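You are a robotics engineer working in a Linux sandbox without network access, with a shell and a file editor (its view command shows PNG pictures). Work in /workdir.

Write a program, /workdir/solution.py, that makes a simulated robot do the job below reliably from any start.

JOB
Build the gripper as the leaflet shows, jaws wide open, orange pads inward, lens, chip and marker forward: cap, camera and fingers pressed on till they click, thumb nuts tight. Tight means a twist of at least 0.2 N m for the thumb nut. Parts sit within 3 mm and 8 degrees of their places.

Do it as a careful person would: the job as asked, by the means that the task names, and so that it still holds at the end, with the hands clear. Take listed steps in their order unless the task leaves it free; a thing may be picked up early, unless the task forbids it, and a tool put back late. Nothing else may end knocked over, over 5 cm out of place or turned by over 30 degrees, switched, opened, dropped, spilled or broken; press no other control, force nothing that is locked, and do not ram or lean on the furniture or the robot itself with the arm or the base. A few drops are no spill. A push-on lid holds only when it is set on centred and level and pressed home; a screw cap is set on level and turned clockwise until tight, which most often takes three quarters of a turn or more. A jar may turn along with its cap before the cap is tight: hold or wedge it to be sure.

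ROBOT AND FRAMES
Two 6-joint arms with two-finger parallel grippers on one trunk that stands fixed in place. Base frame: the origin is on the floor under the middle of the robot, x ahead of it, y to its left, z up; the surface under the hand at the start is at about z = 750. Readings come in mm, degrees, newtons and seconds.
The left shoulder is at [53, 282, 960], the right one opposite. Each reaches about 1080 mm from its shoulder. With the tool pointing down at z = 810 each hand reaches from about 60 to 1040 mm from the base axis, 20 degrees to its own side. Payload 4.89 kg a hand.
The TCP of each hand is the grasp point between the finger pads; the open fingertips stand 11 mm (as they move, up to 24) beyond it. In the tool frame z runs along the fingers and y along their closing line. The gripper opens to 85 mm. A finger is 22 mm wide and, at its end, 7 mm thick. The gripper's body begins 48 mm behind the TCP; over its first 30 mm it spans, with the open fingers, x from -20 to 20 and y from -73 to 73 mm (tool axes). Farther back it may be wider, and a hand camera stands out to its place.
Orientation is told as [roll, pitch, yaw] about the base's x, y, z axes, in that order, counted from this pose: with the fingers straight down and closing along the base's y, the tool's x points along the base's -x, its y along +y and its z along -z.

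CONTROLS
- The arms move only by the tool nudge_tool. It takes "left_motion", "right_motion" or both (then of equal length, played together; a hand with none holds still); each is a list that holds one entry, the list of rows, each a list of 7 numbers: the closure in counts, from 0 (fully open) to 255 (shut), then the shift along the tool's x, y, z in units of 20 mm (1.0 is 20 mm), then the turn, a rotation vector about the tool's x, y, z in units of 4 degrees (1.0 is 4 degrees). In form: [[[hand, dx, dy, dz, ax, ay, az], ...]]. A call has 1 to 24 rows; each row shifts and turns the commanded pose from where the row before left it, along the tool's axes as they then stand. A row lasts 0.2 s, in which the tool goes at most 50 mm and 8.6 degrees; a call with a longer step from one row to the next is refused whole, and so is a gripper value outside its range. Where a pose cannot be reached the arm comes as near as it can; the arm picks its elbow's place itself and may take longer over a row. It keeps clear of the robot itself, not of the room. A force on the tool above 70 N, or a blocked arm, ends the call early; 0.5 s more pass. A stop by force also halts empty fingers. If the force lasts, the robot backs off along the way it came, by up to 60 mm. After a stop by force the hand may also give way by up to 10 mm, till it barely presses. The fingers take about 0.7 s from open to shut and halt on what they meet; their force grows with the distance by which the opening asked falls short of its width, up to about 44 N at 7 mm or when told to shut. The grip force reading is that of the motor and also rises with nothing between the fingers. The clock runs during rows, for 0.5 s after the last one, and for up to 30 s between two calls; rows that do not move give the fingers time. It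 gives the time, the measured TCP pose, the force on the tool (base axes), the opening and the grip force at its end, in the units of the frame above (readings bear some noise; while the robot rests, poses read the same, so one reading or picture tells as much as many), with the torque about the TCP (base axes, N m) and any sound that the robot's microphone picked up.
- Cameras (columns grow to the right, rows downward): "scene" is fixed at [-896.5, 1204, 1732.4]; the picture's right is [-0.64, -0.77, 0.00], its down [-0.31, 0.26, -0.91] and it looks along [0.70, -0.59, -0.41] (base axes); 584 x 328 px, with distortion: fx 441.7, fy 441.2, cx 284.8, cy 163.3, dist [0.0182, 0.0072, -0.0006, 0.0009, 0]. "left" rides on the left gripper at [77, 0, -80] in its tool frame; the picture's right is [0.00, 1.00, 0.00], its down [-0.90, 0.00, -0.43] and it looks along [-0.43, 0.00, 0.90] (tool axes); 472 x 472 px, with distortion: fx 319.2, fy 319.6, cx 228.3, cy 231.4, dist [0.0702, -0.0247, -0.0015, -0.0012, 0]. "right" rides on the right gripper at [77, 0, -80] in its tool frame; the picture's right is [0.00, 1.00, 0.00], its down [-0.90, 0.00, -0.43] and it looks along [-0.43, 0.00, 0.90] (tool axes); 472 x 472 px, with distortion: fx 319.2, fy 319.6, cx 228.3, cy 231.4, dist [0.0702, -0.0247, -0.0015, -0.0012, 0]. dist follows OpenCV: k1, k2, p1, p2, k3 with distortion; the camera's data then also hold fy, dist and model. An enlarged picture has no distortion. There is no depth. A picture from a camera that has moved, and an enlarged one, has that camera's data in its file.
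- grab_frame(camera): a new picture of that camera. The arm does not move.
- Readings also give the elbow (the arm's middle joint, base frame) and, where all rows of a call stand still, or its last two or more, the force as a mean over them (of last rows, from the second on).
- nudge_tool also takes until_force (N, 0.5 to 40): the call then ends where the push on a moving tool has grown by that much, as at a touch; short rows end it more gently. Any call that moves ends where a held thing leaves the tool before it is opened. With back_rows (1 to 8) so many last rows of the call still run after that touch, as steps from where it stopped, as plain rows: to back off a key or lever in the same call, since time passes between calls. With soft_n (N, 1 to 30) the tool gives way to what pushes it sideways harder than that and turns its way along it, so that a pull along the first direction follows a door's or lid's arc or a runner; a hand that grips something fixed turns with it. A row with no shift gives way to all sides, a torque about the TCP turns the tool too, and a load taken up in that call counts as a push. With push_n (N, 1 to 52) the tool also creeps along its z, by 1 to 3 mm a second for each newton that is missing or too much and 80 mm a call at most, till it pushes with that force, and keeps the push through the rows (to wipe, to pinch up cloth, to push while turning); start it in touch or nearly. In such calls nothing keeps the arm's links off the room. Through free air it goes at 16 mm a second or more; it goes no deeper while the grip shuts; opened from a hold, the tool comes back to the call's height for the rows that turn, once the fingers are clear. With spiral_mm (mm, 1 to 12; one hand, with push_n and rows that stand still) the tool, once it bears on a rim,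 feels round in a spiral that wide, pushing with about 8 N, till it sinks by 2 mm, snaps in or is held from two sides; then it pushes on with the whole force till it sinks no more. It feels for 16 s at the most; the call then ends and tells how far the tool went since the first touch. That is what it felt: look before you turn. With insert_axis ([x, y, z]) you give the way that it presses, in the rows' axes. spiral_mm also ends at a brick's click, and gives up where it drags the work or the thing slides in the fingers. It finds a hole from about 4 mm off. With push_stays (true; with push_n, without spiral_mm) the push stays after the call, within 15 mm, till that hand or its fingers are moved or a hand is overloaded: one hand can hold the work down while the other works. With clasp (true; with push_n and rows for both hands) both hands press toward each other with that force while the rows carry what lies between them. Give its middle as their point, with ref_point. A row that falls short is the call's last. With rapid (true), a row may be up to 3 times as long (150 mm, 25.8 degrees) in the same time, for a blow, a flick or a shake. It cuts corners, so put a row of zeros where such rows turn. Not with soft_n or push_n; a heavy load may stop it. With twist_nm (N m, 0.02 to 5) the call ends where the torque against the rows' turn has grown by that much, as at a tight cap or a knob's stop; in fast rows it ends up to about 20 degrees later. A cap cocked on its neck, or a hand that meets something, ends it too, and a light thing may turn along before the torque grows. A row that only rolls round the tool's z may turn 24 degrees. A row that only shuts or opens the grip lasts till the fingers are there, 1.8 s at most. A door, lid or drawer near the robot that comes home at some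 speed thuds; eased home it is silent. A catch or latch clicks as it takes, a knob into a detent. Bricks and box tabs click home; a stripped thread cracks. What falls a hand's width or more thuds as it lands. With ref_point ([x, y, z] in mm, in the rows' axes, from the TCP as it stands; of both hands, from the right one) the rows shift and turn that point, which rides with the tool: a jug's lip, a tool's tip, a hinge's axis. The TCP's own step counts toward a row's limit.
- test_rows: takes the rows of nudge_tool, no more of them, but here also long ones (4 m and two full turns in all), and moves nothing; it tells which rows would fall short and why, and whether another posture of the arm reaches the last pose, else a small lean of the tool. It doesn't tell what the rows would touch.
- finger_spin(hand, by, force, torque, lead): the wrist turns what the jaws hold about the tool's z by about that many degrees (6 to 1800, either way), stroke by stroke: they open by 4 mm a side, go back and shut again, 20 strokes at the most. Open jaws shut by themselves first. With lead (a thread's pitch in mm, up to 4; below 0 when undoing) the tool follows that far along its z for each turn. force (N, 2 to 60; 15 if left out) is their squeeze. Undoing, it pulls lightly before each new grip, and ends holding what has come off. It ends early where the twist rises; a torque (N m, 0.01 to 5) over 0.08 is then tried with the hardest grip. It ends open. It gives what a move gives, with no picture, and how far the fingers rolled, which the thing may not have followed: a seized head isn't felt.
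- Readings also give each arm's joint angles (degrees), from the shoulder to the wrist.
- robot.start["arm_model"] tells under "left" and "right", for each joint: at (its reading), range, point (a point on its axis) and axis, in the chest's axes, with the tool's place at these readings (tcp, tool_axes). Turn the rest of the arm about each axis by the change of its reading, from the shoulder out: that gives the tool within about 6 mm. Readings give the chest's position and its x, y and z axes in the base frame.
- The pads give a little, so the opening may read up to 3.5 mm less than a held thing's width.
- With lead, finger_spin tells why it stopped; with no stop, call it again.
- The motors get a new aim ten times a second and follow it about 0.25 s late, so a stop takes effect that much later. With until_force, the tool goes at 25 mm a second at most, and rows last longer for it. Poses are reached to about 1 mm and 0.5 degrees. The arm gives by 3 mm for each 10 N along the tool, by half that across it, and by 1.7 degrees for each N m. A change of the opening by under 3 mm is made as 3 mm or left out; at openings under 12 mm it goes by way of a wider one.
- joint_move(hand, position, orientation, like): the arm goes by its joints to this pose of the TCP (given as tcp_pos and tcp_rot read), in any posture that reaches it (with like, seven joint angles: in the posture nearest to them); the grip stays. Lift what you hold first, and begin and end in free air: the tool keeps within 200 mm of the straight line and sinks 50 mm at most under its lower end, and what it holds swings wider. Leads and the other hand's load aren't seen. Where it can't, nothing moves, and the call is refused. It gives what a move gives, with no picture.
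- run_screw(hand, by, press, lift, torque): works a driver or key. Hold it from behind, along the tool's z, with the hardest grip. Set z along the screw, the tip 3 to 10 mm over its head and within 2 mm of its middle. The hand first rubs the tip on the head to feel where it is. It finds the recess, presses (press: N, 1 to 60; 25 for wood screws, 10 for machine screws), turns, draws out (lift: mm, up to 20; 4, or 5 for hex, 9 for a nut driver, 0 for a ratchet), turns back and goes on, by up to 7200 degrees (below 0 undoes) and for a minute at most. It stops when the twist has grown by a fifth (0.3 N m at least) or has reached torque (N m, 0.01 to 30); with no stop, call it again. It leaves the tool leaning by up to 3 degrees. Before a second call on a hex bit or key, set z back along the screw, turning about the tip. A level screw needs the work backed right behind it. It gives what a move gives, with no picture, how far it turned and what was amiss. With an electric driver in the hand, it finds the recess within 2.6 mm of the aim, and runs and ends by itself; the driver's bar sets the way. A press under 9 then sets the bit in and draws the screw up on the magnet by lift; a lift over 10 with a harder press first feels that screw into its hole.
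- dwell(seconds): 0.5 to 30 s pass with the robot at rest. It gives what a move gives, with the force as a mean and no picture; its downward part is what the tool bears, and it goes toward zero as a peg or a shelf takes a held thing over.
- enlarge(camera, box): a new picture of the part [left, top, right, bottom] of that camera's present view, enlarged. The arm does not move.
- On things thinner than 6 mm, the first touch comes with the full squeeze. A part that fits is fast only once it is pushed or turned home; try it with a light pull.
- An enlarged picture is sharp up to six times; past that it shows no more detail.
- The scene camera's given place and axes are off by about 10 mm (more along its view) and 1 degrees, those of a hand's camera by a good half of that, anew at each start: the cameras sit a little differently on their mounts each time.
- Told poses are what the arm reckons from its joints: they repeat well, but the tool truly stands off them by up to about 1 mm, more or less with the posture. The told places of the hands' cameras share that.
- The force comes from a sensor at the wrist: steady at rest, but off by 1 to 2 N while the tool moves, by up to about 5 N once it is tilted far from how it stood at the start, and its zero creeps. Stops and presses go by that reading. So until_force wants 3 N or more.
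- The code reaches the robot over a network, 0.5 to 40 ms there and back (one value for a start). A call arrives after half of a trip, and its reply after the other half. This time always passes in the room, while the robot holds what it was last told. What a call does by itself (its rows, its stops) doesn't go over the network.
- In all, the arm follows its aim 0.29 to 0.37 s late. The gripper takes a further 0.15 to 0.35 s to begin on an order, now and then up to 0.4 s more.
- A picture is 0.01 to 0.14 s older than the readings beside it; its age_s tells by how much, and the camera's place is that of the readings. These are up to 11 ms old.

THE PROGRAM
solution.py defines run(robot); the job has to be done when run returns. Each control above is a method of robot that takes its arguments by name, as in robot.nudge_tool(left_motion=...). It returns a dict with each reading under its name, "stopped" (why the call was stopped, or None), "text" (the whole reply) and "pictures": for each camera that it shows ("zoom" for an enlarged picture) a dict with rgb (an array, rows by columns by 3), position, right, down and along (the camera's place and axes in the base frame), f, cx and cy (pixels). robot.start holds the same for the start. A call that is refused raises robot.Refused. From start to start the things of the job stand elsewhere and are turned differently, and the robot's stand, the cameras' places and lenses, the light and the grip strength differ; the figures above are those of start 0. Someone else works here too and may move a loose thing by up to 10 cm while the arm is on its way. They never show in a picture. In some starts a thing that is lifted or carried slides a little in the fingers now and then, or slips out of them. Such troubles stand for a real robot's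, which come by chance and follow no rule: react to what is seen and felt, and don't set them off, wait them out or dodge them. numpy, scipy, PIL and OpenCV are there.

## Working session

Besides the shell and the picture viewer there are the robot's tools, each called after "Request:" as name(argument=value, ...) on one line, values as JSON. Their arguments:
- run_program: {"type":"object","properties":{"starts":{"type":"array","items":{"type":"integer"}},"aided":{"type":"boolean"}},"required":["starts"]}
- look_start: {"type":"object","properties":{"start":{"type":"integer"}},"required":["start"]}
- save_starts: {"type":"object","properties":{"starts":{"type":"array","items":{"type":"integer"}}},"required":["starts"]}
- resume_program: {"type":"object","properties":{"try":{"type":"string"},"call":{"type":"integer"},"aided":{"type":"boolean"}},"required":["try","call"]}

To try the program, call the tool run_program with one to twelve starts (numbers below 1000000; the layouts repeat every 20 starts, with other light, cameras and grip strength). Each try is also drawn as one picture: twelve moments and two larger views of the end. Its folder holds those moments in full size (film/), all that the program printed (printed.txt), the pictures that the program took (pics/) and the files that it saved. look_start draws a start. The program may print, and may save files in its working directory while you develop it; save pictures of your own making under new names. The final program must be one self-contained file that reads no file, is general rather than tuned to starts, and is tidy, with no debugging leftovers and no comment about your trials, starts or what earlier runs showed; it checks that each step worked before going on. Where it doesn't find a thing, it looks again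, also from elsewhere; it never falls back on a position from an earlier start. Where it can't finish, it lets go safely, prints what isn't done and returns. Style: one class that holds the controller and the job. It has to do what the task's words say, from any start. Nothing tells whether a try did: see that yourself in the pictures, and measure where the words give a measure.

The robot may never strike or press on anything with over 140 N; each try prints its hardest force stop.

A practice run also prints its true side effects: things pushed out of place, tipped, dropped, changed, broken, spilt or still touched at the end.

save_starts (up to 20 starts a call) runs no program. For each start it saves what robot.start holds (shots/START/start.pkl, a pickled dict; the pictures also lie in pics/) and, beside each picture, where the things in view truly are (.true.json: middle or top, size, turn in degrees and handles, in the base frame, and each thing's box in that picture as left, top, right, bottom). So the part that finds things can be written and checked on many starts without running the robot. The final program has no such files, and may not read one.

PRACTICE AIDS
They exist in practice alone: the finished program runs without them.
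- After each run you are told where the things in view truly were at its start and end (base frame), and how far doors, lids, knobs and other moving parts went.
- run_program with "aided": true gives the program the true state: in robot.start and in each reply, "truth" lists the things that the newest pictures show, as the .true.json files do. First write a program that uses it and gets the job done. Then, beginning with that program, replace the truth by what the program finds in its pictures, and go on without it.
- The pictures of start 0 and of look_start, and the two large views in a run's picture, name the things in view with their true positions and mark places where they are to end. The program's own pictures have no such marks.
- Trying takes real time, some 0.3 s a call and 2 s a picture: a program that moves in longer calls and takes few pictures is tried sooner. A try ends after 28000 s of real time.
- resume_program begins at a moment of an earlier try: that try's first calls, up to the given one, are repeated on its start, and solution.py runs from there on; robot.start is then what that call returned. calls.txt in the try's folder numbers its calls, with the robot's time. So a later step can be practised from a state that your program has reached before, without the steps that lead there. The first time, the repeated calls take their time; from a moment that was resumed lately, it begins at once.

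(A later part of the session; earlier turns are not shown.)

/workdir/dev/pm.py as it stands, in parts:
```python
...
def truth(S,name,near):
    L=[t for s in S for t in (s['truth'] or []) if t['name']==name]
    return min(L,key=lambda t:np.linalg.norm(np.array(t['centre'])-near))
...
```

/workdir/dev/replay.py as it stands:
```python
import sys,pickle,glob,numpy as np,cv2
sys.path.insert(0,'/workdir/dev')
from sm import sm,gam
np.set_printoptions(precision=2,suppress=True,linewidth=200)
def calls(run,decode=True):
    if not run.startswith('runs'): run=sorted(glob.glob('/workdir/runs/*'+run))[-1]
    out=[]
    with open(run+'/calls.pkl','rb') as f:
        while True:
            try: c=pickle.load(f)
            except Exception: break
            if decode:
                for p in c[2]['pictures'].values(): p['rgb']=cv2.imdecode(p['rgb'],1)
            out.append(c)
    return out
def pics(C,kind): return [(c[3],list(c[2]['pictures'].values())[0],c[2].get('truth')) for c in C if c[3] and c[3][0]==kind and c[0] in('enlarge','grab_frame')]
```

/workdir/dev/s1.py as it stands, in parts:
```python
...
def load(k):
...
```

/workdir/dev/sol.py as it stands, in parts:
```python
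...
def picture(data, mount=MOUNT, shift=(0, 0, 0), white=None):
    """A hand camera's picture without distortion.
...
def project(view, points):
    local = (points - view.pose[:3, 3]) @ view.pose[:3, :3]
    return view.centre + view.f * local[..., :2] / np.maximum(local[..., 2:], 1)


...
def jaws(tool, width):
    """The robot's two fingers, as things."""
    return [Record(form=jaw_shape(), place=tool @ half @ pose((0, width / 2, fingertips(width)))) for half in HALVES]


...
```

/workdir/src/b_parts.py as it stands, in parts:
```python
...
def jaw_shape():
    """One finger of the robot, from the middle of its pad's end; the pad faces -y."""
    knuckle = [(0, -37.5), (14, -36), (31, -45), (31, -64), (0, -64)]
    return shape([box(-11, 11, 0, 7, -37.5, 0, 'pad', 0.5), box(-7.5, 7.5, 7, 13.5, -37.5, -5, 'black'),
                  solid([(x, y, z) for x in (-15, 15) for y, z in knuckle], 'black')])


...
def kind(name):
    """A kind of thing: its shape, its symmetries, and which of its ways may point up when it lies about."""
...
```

Request:
run_program(starts=[102,108,109,113,116,118,119], aided=true)

```text
start 102: the program ran to its end; ended at 218 s after 177 calls; force stops 0; side effects: none; picture: runs/014_start102/film.png
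truly, at the start (base frame, mm): gripper body middle [590.0, -78.0, 789.0], turned -146.0 degrees; gear motor middle [557.0, 376.0, 777.0], turned -120.0 degrees; pinion gear middle [652.0, 323.0, 764.0], turned 73.0 degrees; gear rack middle [738.0, 365.0, 773.0], turned 25.0 degrees; guide roller middle [514.0, 289.0, 758.0], turned -94.0 degrees; cover strip middle [522.0, -294.0, 762.0], turned -43.0 degrees; rubber fingertip middle [504.0, -410.0, 761.0], turned -85.0 degrees; gear rack middle [576.0, 96.0, 771.0], turned 83.0 degrees; guide roller middle [640.0, 271.0, 764.0], turned 153.0 degrees; cover strip middle [626.0, -292.0, 763.0], turned -90.0 degrees; rubber fingertip middle [603.0, -422.0, 774.0], turned 175.0 degrees; marker tile middle [680.0, -410.0, 785.0], turned -90.0 degrees; driver card middle [738.0, -410.0, 785.0], turned -90.0 degrees; shaft cap middle [662.0, 179.0, 765.0], turned -92.0 degrees; thumb nut middle [728.0, 296.0, 765.0], turned -65.0 degrees; gripper finger middle [790.0, -399.0, 761.0], turned -157.0 degrees
truly, at the end (base frame, mm): gripper body middle [590.0, -78.0, 789.0], turned -146.0 degrees; gear motor middle [557.0, 376.0, 777.0], turned -120.0 degrees; pinion gear middle [652.0, 323.0, 764.0], turned 73.0 degrees; gear rack middle [738.0, 365.0, 773.0], turned 25.0 degrees; guide roller middle [514.0, 289.0, 758.0], turned -94.0 degrees; cover strip middle [522.0, -294.0, 762.0], turned -43.0 degrees; rubber fingertip middle [504.0, -410.0, 761.0], turned -85.0 degrees; gear rack middle [576.0, 96.0, 771.0], turned 83.0 degrees; guide roller middle [640.0, 271.0, 764.0], turned 153.0 degrees; cover strip middle [626.0, -292.0, 763.0], turned -90.0 degrees; rubber fingertip middle [603.0, -422.0, 774.0],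 turned 175.0 degrees; marker tile middle [680.0, -410.0, 785.0], turned -90.0 degrees; driver card middle [738.0, -410.0, 785.0], turned -90.0 degrees; shaft cap middle [662.0, 179.0, 765.0], turned -92.0 degrees; thumb nut middle [728.0, 296.0, 765.0], turned -65.0 degrees; gripper finger middle [790.0, -399.0, 761.0], turned -157.0 degrees

start 108: the program ran to its end; ended at 226 s after 183 calls; force stops 0; side effects: none; picture: runs/014_start108/film.png
truly, at the start (base frame, mm): gripper body middle [561.0, -116.0, 789.0], turned -94.0 degrees; gear motor middle [576.0, 241.0, 780.0], turned 66.0 degrees; pinion gear middle [693.0, 162.0, 764.0], turned -106.0 degrees; gear rack middle [541.0, 169.0, 774.0], turned -165.0 degrees; guide roller middle [651.0, 247.0, 764.0], turned 25.0 degrees; cover strip middle [472.0, -306.0, 762.0], turned 4.0 degrees; rubber fingertip middle [484.0, -535.0, 760.0], turned -102.0 degrees; gear rack middle [614.0, 54.0, 772.0], turned 103.0 degrees; guide roller middle [469.0, 286.0, 758.0], turned 92.0 degrees; cover strip middle [576.0, -342.0, 763.0], turned -90.0 degrees; rubber fingertip middle [553.0, -450.0, 774.0], turned 138.0 degrees; marker tile middle [630.0, -460.0, 785.0], turned -90.0 degrees; driver card middle [688.0, -460.0, 785.0], turned -90.0 degrees; shaft cap middle [492.0, 45.0, 757.0], turned -142.0 degrees; thumb nut middle [706.0, 317.0, 761.0], turned -67.0 degrees; gripper finger middle [733.0, -323.0, 761.0], turned -168.0 degrees
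truly, at the end (base frame, mm): gripper body middle [561.0, -116.0, 789.0], turned -94.0 degrees; gear motor middle [576.0, 241.0, 780.0], turned 66.0 degrees; pinion gear middle [693.0, 162.0, 764.0], turned -106.0 degrees; gear rack middle [541.0, 169.0, 774.0], turned -165.0 degrees; guide roller middle [651.0, 247.0, 764.0], turned 25.0 degrees; cover strip middle [472.0, -306.0, 762.0], turned 4.0 degrees; gear rack middle [614.0, 54.0, 772.0], turned 103.0 degrees; guide roller middle [469.0, 286.0, 758.0], turned 92.0 degrees; cover strip middle [576.0, -342.0, 763.0], turned -90.0 degrees; rubber fingertip middle [553.0, -450.0, 774.0], turned 138.0 degrees; marker tile middle [630.0, -460.0, 785.0], turned -90.0 degrees; driver card middle [688.0, -460.0, 785.0], turned -90.0 degrees; shaft cap middle [492.0, 45.0, 757.0], turned -142.0 degrees; thumb nut middle [706.0, 317.0, 761.0], turned -67.0 degrees; gripper finger middle [733.0, -323.0, 761.0], turned -168.0 degrees; thumb nut middle [675.0, 84.0, 765.0], turned 51.0 degrees

start 109: the program ran to its end; ended at 233 s after 183 calls; force stops 0; side effects: none; picture: runs/014_start109/film.png
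truly, at the start (base frame, mm): gripper body middle [667.0, -30.0, 789.0], turned -139.0 degrees; gear motor middle [799.0, 268.0, 780.0], turned 59.0 degrees; pinion gear middle [589.0, 248.0, 764.0], turned -111.0 degrees; gear rack middle [702.0, 293.0, 774.0], turned 100.0 degrees; guide roller middle [597.0, 353.0, 764.0], turned -97.0 degrees; cover strip middle [812.0, -274.0, 763.0], turned 67.0 degrees; rubber fingertip middle [584.0, -215.0, 774.0], turned -158.0 degrees; gear rack middle [675.0, 186.0, 774.0], turned -89.0 degrees; guide roller middle [634.0, 236.0, 764.0], turned 176.0 degrees; cover strip middle [674.0, -297.0, 763.0], turned -75.0 degrees; rubber fingertip middle [742.0, -327.0, 774.0], turned 116.0 degrees; marker tile middle [730.0, -391.0, 785.0], turned -90.0 degrees; driver card middle [789.0, -390.0, 785.0], turned -90.0 degrees; shaft cap middle [586.0, 175.0, 765.0], turned 130.0 degrees; thumb nut middle [782.0, 214.0, 765.0], turned -95.0 degrees; gripper finger middle [576.0, -264.0, 769.0], turned -74.0 degrees
truly, at the end (base frame, mm): gripper body middle [667.0, -30.0, 789.0], turned -139.0 degrees; gear motor middle [799.0, 268.0, 780.0], turned 59.0 degrees; gear rack middle [702.0, 293.0, 774.0], turned 100.0 degrees; cover strip middle [812.0, -274.0, 763.0], turned 67.0 degrees; rubber fingertip middle [584.0, -215.0, 774.0], turned -158.0 degrees; gear rack middle [675.0, 186.0, 774.0], turned -89.0 degrees; guide roller middle [634.0, 236.0, 764.0], turned 176.0 degrees; cover strip middle [674.0, -297.0, 763.0], turned -75.0 degrees; rubber fingertip middle [742.0, -327.0, 774.0], turned 116.0 degrees; marker tile middle [730.0, -391.0, 785.0], turned -90.0 degrees; driver card middle [789.0, -390.0, 785.0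], turned -90.0 degrees; shaft cap middle [586.0, 175.0, 765.0], turned 130.0 degrees; thumb nut middle [782.0, 214.0, 765.0], turned -95.0 degrees; gripper finger middle [576.0, -264.0, 769.0], turned -74.0 degrees; thumb nut middle [746.0, 131.0, 765.0], turned -175.0 degrees; gripper finger middle [627.0, -417.0, 769.0], turned 126.0 degrees

start 113: the program ran to its end; ended at 233 s after 183 calls; force stops 0; side effects: none; picture: runs/014_start113/film.png
truly, at the start (base frame, mm): gripper body middle [555.0, -35.0, 789.0], turned -169.0 degrees; gear motor middle [525.0, 409.0, 780.0], turned 35.0 degrees; pinion gear middle [483.0, 282.0, 764.0], turned 117.0 degrees; gear rack middle [622.0, 414.0, 774.0], turned -61.0 degrees; guide roller middle [535.0, 340.0, 764.0], turned 114.0 degrees; cover strip middle [485.0, -261.0, 763.0], turned -81.0 degrees; rubber fingertip middle [733.0, -319.0, 766.0], turned 84.0 degrees; gear rack middle [540.0, 194.0, 774.0], turned 79.0 degrees; guide roller middle [485.0, 336.0, 764.0], turned 104.0 degrees; cover strip middle [564.0, -255.0, 763.0], turned -97.0 degrees; rubber fingertip middle [565.0, -358.0, 774.0], turned 89.0 degrees; marker tile middle [624.0, -357.0, 785.0], turned -91.0 degrees; driver card middle [683.0, -357.0, 785.0], turned -91.0 degrees; shaft cap middle [710.0, 334.0, 765.0], turned -38.0 degrees; thumb nut middle [684.0, 275.0, 765.0], turned -92.0 degrees; gripper finger middle [702.0, -419.0, 765.0], turned 104.0 degrees
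truly, at the end (base frame, mm): gripper body middle [555.0, -35.0, 789.0], turned -169.0 degrees; pinion gear middle [483.0, 282.0, 764.0], turned 117.0 degrees; gear rack middle [622.0, 414.0, 774.0], turned -61.0 degrees; cover strip middle [485.0, -261.0, 763.0], turned -81.0 degrees; rubber fingertip middle [733.0, -319.0, 766.0], turned 84.0 degrees; gear rack middle [540.0, 194.0, 774.0], turned 79.0 degrees; cover strip middle [564.0, -255.0, 763.0], turned -97.0 degrees; rubber fingertip middle [565.0, -358.0, 774.0], turned 89.0 degrees; marker tile middle [624.0, -357.0, 785.0], turned -91.0 degrees; driver card middle [683.0, -357.0, 785.0], turned -91.0 degrees; thumb nut middle [684.0, 275.0, 765.0], turned -92.0 degrees; gripper finger middle [702.0, -419.0, 765.0], turned 104.0 degrees; thumb nut middle [739.0, 195.0, 763.0], turned -84.0 degrees; gripper finger middle [623.0, -246.0, 769.0], turned 96.0 degrees; wrist camera middle [721.0, -265.0, 762.0], turned 96.0 degrees; leaflet middle [901.0, 36.0, 883.0], turned -97.0 degrees

start 116: the program ran to its end; ended at 217 s after 171 calls; force stops 0; side effects: none; picture: runs/014_start116/film.png
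truly, at the start (base frame, mm): gripper body middle [598.0, 18.0, 789.0], turned 17.0 degrees; gear motor middle [546.0, 401.0, 780.0], turned -119.0 degrees; pinion gear middle [539.0, 303.0, 764.0], turned -85.0 degrees; gear rack middle [669.0, 330.0, 774.0], turned 80.0 degrees; guide roller middle [620.0, 413.0, 760.0], turned -161.0 degrees; cover strip middle [526.0, -400.0, 762.0], turned -74.0 degrees; rubber fingertip middle [494.0, -176.0, 761.0], turned 110.0 degrees; gear rack middle [634.0, 220.0, 774.0], turned -99.0 degrees; guide roller middle [626.0, 354.0, 764.0], turned -158.0 degrees; cover strip middle [626.0, -242.0, 763.0], turned -90.0 degrees; rubber fingertip middle [709.0, -384.0, 774.0], turned 178.0 degrees; marker tile middle [680.0, -360.0, 785.0], turned -90.0 degrees; driver card middle [738.0, -360.0, 785.0], turned -90.0 degrees; shaft cap middle [761.0, 178.0, 760.0], turned -101.0 degrees; thumb nut middle [734.0, 381.0, 765.0], turned 39.0 degrees; gripper finger middle [518.0, -277.0, 765.0], turned -163.0 degrees
truly, at the end (base frame, mm): gripper body middle [598.0, 18.0, 789.0], turned 17.0 degrees; gear motor middle [546.0, 401.0, 780.0], turned -119.0 degrees; pinion gear middle [539.0, 303.0, 764.0], turned -85.0 degrees; gear rack middle [669.0, 330.0, 774.0], turned 80.0 degrees; guide roller middle [620.0, 413.0, 760.0], turned -161.0 degrees; cover strip middle [526.0, -400.0, 762.0], turned -74.0 degrees; rubber fingertip middle [494.0, -176.0, 761.0], turned 110.0 degrees; gear rack middle [634.0, 220.0, 774.0], turned -99.0 degrees; guide roller middle [626.0, 354.0, 764.0], turned -158.0 degrees; cover strip middle [626.0, -242.0, 763.0], turned -90.0 degrees; rubber fingertip middle [709.0, -384.0, 774.0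], turned 178.0 degrees; marker tile middle [680.0, -360.0, 785.0], turned -90.0 degrees; driver card middle [738.0, -360.0, 785.0], turned -90.0 degrees; shaft cap middle [761.0, 178.0, 760.0], turned -101.0 degrees; thumb nut middle [734.0, 381.0, 765.0], turned 39.0 degrees; gripper finger middle [518.0, -277.0, 765.0], turned -163.0 degrees

start 118: the program ran to its end; ended at 230 s after 187 calls; force stops 0; side effects: none; picture: runs/014_start118/film.png
truly, at the start (base frame, mm): gripper body middle [475.0, -102.0, 789.0], turned 89.0 degrees; gear motor middle [425.0, 307.0, 780.0], turned -115.0 degrees; pinion gear middle [388.0, 198.0, 764.0], turned -133.0 degrees; gear rack middle [613.0, 230.0, 774.0], turned 167.0 degrees; guide roller middle [521.0, 203.0, 764.0], turned 141.0 degrees; cover strip middle [398.0, -271.0, 763.0], turned -51.0 degrees; rubber fingertip middle [514.0, -306.0, 774.0], turned -158.0 degrees; gear rack middle [432.0, 113.0, 774.0], turned 161.0 degrees; guide roller middle [549.0, 321.0, 758.0], turned -177.0 degrees; cover strip middle [476.0, -427.0, 763.0], turned -101.0 degrees; rubber fingertip middle [575.0, -389.0, 774.0], turned -176.0 degrees; marker tile middle [520.0, -460.0, 785.0], turned -97.0 degrees; driver card middle [578.0, -467.0, 785.0], turned -97.0 degrees; shaft cap middle [597.0, 56.0, 757.0], turned 1.0 degrees; thumb nut middle [582.0, 170.0, 765.0], turned -90.0 degrees; gripper finger middle [633.0, -413.0, 763.0], turned -158.0 degrees
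truly, at the end (base frame, mm): gripper body middle [475.0, -102.0, 789.0], turned 89.0 degrees; gear motor middle [425.0, 307.0, 780.0], turned -115.0 degrees; pinion gear middle [388.0, 198.0, 764.0], turned -133.0 degrees; gear rack middle [613.0, 230.0, 774.0], turned 167.0 degrees; guide roller middle [521.0, 203.0, 764.0], turned 141.0 degrees; cover strip middle [398.0, -271.0, 763.0], turned -51.0 degrees; rubber fingertip middle [514.0, -306.0, 774.0], turned -158.0 degrees; gear rack middle [432.0, 113.0, 774.0], turned 161.0 degrees; guide roller middle [549.0, 321.0, 758.0], turned -177.0 degrees; cover strip middle [476.0, -427.0, 763.0], turned -101.0 degrees; rubber fingertip middle [575.0, -389.0, 774.0], turned -176.0 degrees; marker tile middle [520.0, -460.0, 785.0], turned -97.0 degrees; driver card middle [578.0, -467.0, 785.0], turned -97.0 degrees; shaft cap middle [597.0, 56.0, 757.0], turned 1.0 degrees; thumb nut middle [582.0, 170.0, 765.0], turned -90.0 degrees; gripper finger middle [633.0, -413.0, 763.0], turned -158.0 degrees

start 119: the program ran to its end; ended at 220 s after 177 calls; force stops 0; side effects: none; picture: runs/014_start119/film.png
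truly, at the start (base frame, mm): gripper body middle [614.0, -65.0, 789.0], turned -151.0 degrees; gear motor middle [725.0, 378.0, 777.0], turned -126.0 degrees; pinion gear middle [558.0, 241.0, 764.0], turned 9.0 degrees; gear rack middle [588.0, 332.0, 774.0], turned 89.0 degrees; guide roller middle [645.0, 205.0, 764.0], turned -9.0 degrees; cover strip middle [522.0, -344.0, 761.0], turned -104.0 degrees; rubber fingertip middle [768.0, -427.0, 774.0], turned -168.0 degrees; gear rack middle [671.0, 100.0, 772.0], turned 139.0 degrees; guide roller middle [748.0, 259.0, 764.0], turned -1.0 degrees; cover strip middle [626.0, -292.0, 763.0], turned -90.0 degrees; rubber fingertip middle [602.0, -397.0, 774.0], turned 99.0 degrees; marker tile middle [680.0, -410.0, 785.0], turned -90.0 degrees; driver card middle [738.0, -410.0, 785.0], turned -90.0 degrees; shaft cap middle [801.0, 160.0, 760.0], turned 79.0 degrees; thumb nut middle [742.0, 221.0, 765.0], turned -89.0 degrees; gripper finger middle [585.0, -491.0, 760.0], turned 9.0 degrees
truly, at the end (base frame, mm): gripper body middle [614.0, -65.0, 789.0], turned -151.0 degrees; gear motor middle [669.0, 434.0, 772.0], turned -122.0 degrees; pinion gear middle [558.0, 241.0, 764.0], turned 9.0 degrees; gear rack middle [588.0, 332.0, 774.0], turned 89.0 degrees; guide roller middle [645.0, 205.0, 764.0], turned -9.0 degrees; cover strip middle [522.0, -344.0, 761.0], turned -104.0 degrees; rubber fingertip middle [768.0, -427.0, 774.0], turned -168.0 degrees; gear rack middle [671.0, 100.0, 772.0], turned 139.0 degrees; guide roller middle [748.0, 259.0, 764.0], turned -1.0 degrees; cover strip middle [626.0, -292.0, 763.0], turned -90.0 degrees; rubber fingertip middle [602.0, -397.0, 774.0], turned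 99.0 degrees; marker tile middle [680.0, -410.0, 785.0], turned -90.0 degrees; driver card middle [738.0, -410.0, 785.0], turned -90.0 degrees; shaft cap middle [801.0, 160.0, 760.0], turned 79.0 degrees; thumb nut middle [742.0, 221.0, 765.0], turned -89.0 degrees; gripper finger middle [585.0, -491.0, 760.0], turned 9.0 degrees
```

```bash
cd /workdir && cat > dev/cl.py <<'E'
from tools import *
TR=pickle.load(open('dev/truth.pkl','rb'))
KS=(102,108,109,113,116,118,119)
def mk(C,d,w=85):
    r=C[d['n']][2]; p=dict(list(r['pictures'].values())[0]); p['rgb']=cv2.imdecode(p['rgb'],1); v=picture(p,white=d['white']); v.pose,v.tool=d['pose'],d['tool']
    v.hiders=[Record(form=jaw_shape(),place=j) for j in d['jaws']] if 'jaws' in d else jaws(v.tool,w); return v
def close(k):
    run=f'runs/014_start{k}'; C=calls(run,False); out,things=pickle.load(open(run+'/close.pkl','rb'))
    things=[Record(name=n,form=kind(n).form,place=p) for n,p in things]
    return [Record(k=k,name=n,point=p,views=[mk(C,d) for d in V],mats=[t for t in things if t.name=='mat'],things=things) for n,p,V in out]
def everything(): return [g for k in KS for g in close(k)]
if __name__=='__main__':
    G=everything(); ims=[]; L=[]
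    def near(k,p): return min([g for g in G if g.k==k],key=lambda g:np.linalg.norm((g.point-p)[:2]))
    sel=[near(102,(514,289,0)),near(108,(469,286,0)),near(118,(549,321,0)),near(116,(620,413,0)),near(113,(739,195,0)),near(108,(706,317,0))]+[g for g in G if g.name=='stand'][:2]+[g for g in G if g.name=='camera'][:2]
    for g in sel:
        for v in g.views:
            c=np.clip(project(v,g.point).astype(int),130,342); r=130 if g.name!='camera' else 0
            ims.append(gam(v.rgb[c[1]-r:c[1]+r,c[0]-r:c[0]+r] if r else v.rgb,.7)); L.append('%d %s'%(g.k,g.name))
    sm(ims,'pics/a.png',6,270,L)
    print([(g.k,g.point.round()) for g in G if g.name=='stand'])
E
python3 dev/cl.py
```

```text
[(108, array([ 688., -329.,  769.])), (109, array([ 787., -259.,  770.])), (113, array([809., -98., 762.])), (118, array([ 725., -203.,  762.]))]
```

View /workdir/pics/a.png

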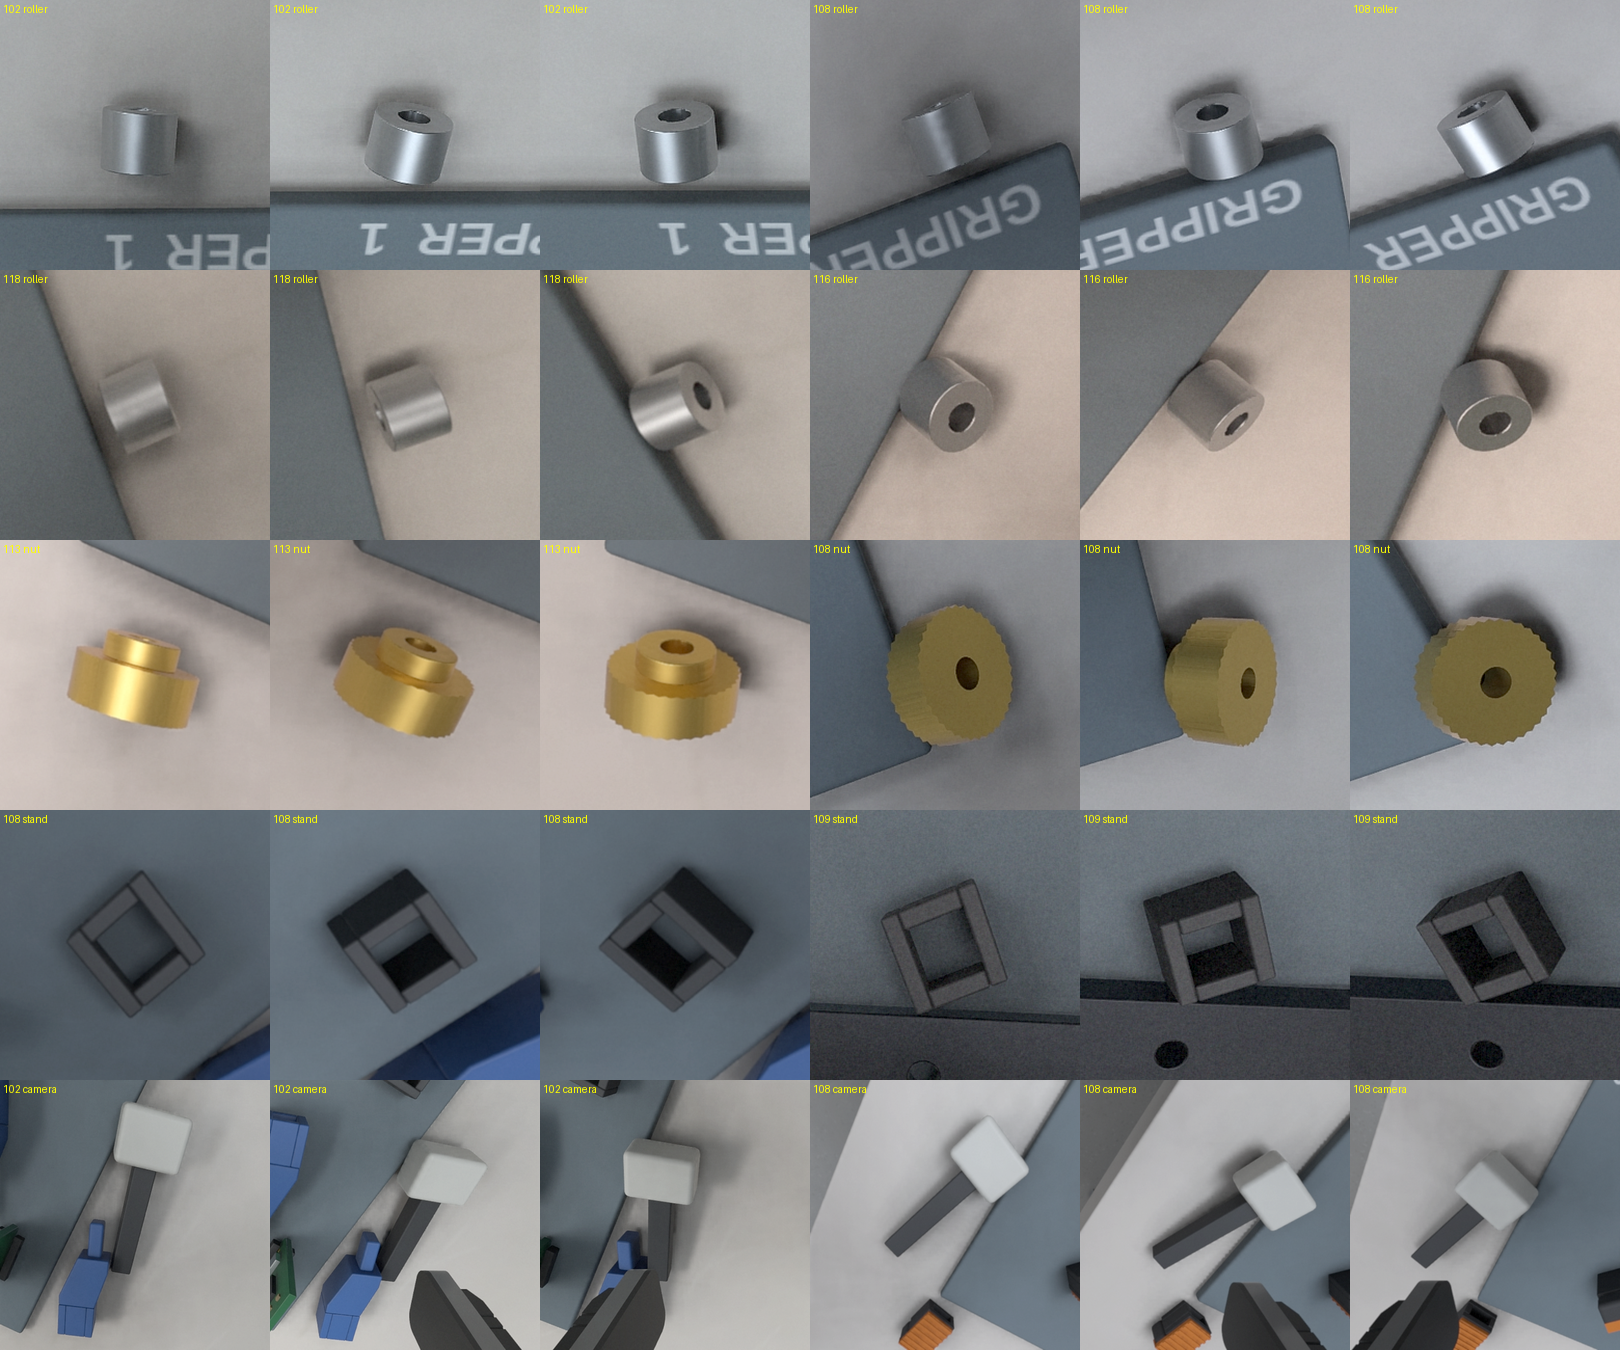

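```bash
cd /workdir && ls -la . src dev && wc -l src/*.py
```

```text
.:
total 124
drwxr-xr-x  8 agent agent  4096 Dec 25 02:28 .
drwxr-xr-x 22 root  root   4096 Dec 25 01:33 ..
drwxr-xr-x  2 agent agent  4096 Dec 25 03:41 dev
drwxr-xr-x  2 agent agent  4096 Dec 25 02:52 pics
drwxr-xr-x 46 agent agent  4096 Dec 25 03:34 runs
drwxr-xr-x 22 agent agent  4096 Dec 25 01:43 shots
-rw-r--r--  1 agent agent 82814 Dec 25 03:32 solution.py
drwxr-xr-x  2 agent agent  4096 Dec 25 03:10 src
drwxr-xr-x  3 agent agent  4096 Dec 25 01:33 start0

dev:
total 364
drwxr-xr-x 2 agent agent  4096 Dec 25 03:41 .
drwxr-xr-x 8 agent agent  4096 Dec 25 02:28 ..
-rw-r--r-- 1 agent agent   474 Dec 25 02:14 b1.pkl
-rw-r--r-- 1 agent agent  8921 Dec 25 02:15 b2.pkl
-rw-r--r-- 1 agent agent  9017 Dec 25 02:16 b3.pkl
-rw-r--r-- 1 agent agent  2036 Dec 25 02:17 ba.py
-rw-r--r-- 1 agent agent  2729 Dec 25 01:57 base.py
-rw-r--r-- 1 agent agent   285 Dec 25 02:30 build.py
-rw-r--r-- 1 agent agent   807 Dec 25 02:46 c1.py
-rw-r--r-- 1 agent agent   382 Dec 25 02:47 c2.py
-rw-r--r-- 1 agent agent  1103 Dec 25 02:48 c3.py
-rw-r--r-- 1 agent agent  2058 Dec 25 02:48 c4.py
-rw-r--r-- 1 agent agent   988 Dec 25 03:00 c5.py
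-rw-r--r-- 1 agent agent 14657 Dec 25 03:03 cal.pkl
-rw-r--r-- 1 agent agent  1505 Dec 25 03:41 cl.py
-rw-r--r-- 1 agent agent   278 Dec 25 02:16 corr1l.pkl
-rw-r--r-- 1 agent agent   278 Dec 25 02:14 corr1r.pkl
-rw-r--r-- 1 agent agent  1129 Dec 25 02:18 corrs.pkl
-rw-r--r-- 1 agent agent  5930 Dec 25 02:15 devfit.py
-rw-r--r-- 1 agent agent  1433 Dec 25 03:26 fr.py
-rw-r--r-- 1 agent agent 14095 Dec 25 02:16 geom.py
-rw-r--r-- 1 agent agent  1752 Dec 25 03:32 h_data.py
-rw-r--r-- 1 agent agent   575 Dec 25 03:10 h_steps.py
-rw-r--r-- 1 agent agent  1991 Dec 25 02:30 h_survey.py
-rw-r--r-- 1 agent agent  1083 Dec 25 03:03 l1.py
-rw-r--r-- 1 agent agent   392 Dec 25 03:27 ld9.py
-rw-r--r-- 1 agent agent   684 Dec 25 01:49 mont.py
-rw-r--r-- 1 agent agent   585 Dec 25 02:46 mos.py
-rw-r--r-- 1 agent agent  3096 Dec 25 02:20 p1.pkl
-rw-r--r-- 1 agent agent   188 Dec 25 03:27 par.sh
-rw-r--r-- 1 agent agent  2488 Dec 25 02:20 pm.py
-rw-r--r-- 1 agent agent  2049 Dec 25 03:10 rec.py
-rw-r--r-- 1 agent agent   722 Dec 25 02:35 replay.py
-rw-r--r-- 1 agent agent  1620 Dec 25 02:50 s1.py
-rw-r--r-- 1 agent agent  1669 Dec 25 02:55 s2.py
-rw-r--r-- 1 agent agent  1821 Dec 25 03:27 s3.py
-rw-r--r-- 1 agent agent   557 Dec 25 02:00 sm.py
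-rw-r--r-- 1 agent agent 79009 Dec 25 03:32 sol.py
-rw-r--r-- 1 agent agent  1986 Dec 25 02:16 t1.py
-rw-r--r-- 1 agent agent  1034 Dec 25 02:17 t2.py
-rw-r--r-- 1 agent agent  1411 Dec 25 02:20 t3.py
-rw-r--r-- 1 agent agent   472 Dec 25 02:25 t4.py
-rw-r--r-- 1 agent agent  1969 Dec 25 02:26 t5.py
-rw-r--r-- 1 agent agent  4018 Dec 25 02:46 tools.py
-rw-r--r-- 1 agent agent 47608 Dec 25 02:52 truth.pkl
-rw-r--r-- 1 agent agent  1043 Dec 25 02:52 tt.py
-rw-r--r-- 1 agent agent   130 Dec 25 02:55 v1.py
-rw-r--r-- 1 agent agent   756 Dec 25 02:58 v2.py
-rw-r--r-- 1 agent agent   242 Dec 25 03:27 v3.py
-rw-r--r-- 1 agent agent  1468 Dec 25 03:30 v4.py

src:
total 96
drwxr-xr-x 2 agent agent  4096 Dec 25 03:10 .
drwxr-xr-x 8 agent agent  4096 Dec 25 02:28 ..
-rw-r--r-- 1 agent agent 11156 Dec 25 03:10 a_geom.py
-rw-r--r-- 1 agent agent 10278 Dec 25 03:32 b_parts.py
-rw-r--r-- 1 agent agent  9304 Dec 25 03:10 c_vision.py
-rw-r--r-- 1 agent agent 13060 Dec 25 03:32 c_vision2.py
-rw-r--r-- 1 agent agent 11493 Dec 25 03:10 d_robot.py
-rw-r--r-- 1 agent agent 23718 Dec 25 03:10 e_job.py
  256 src/a_geom.py
  204 src/b_parts.py
  164 src/c_vision.py
  231 src/c_vision2.py
  230 src/d_robot.py
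  393 src/e_job.py
 1478 total
```

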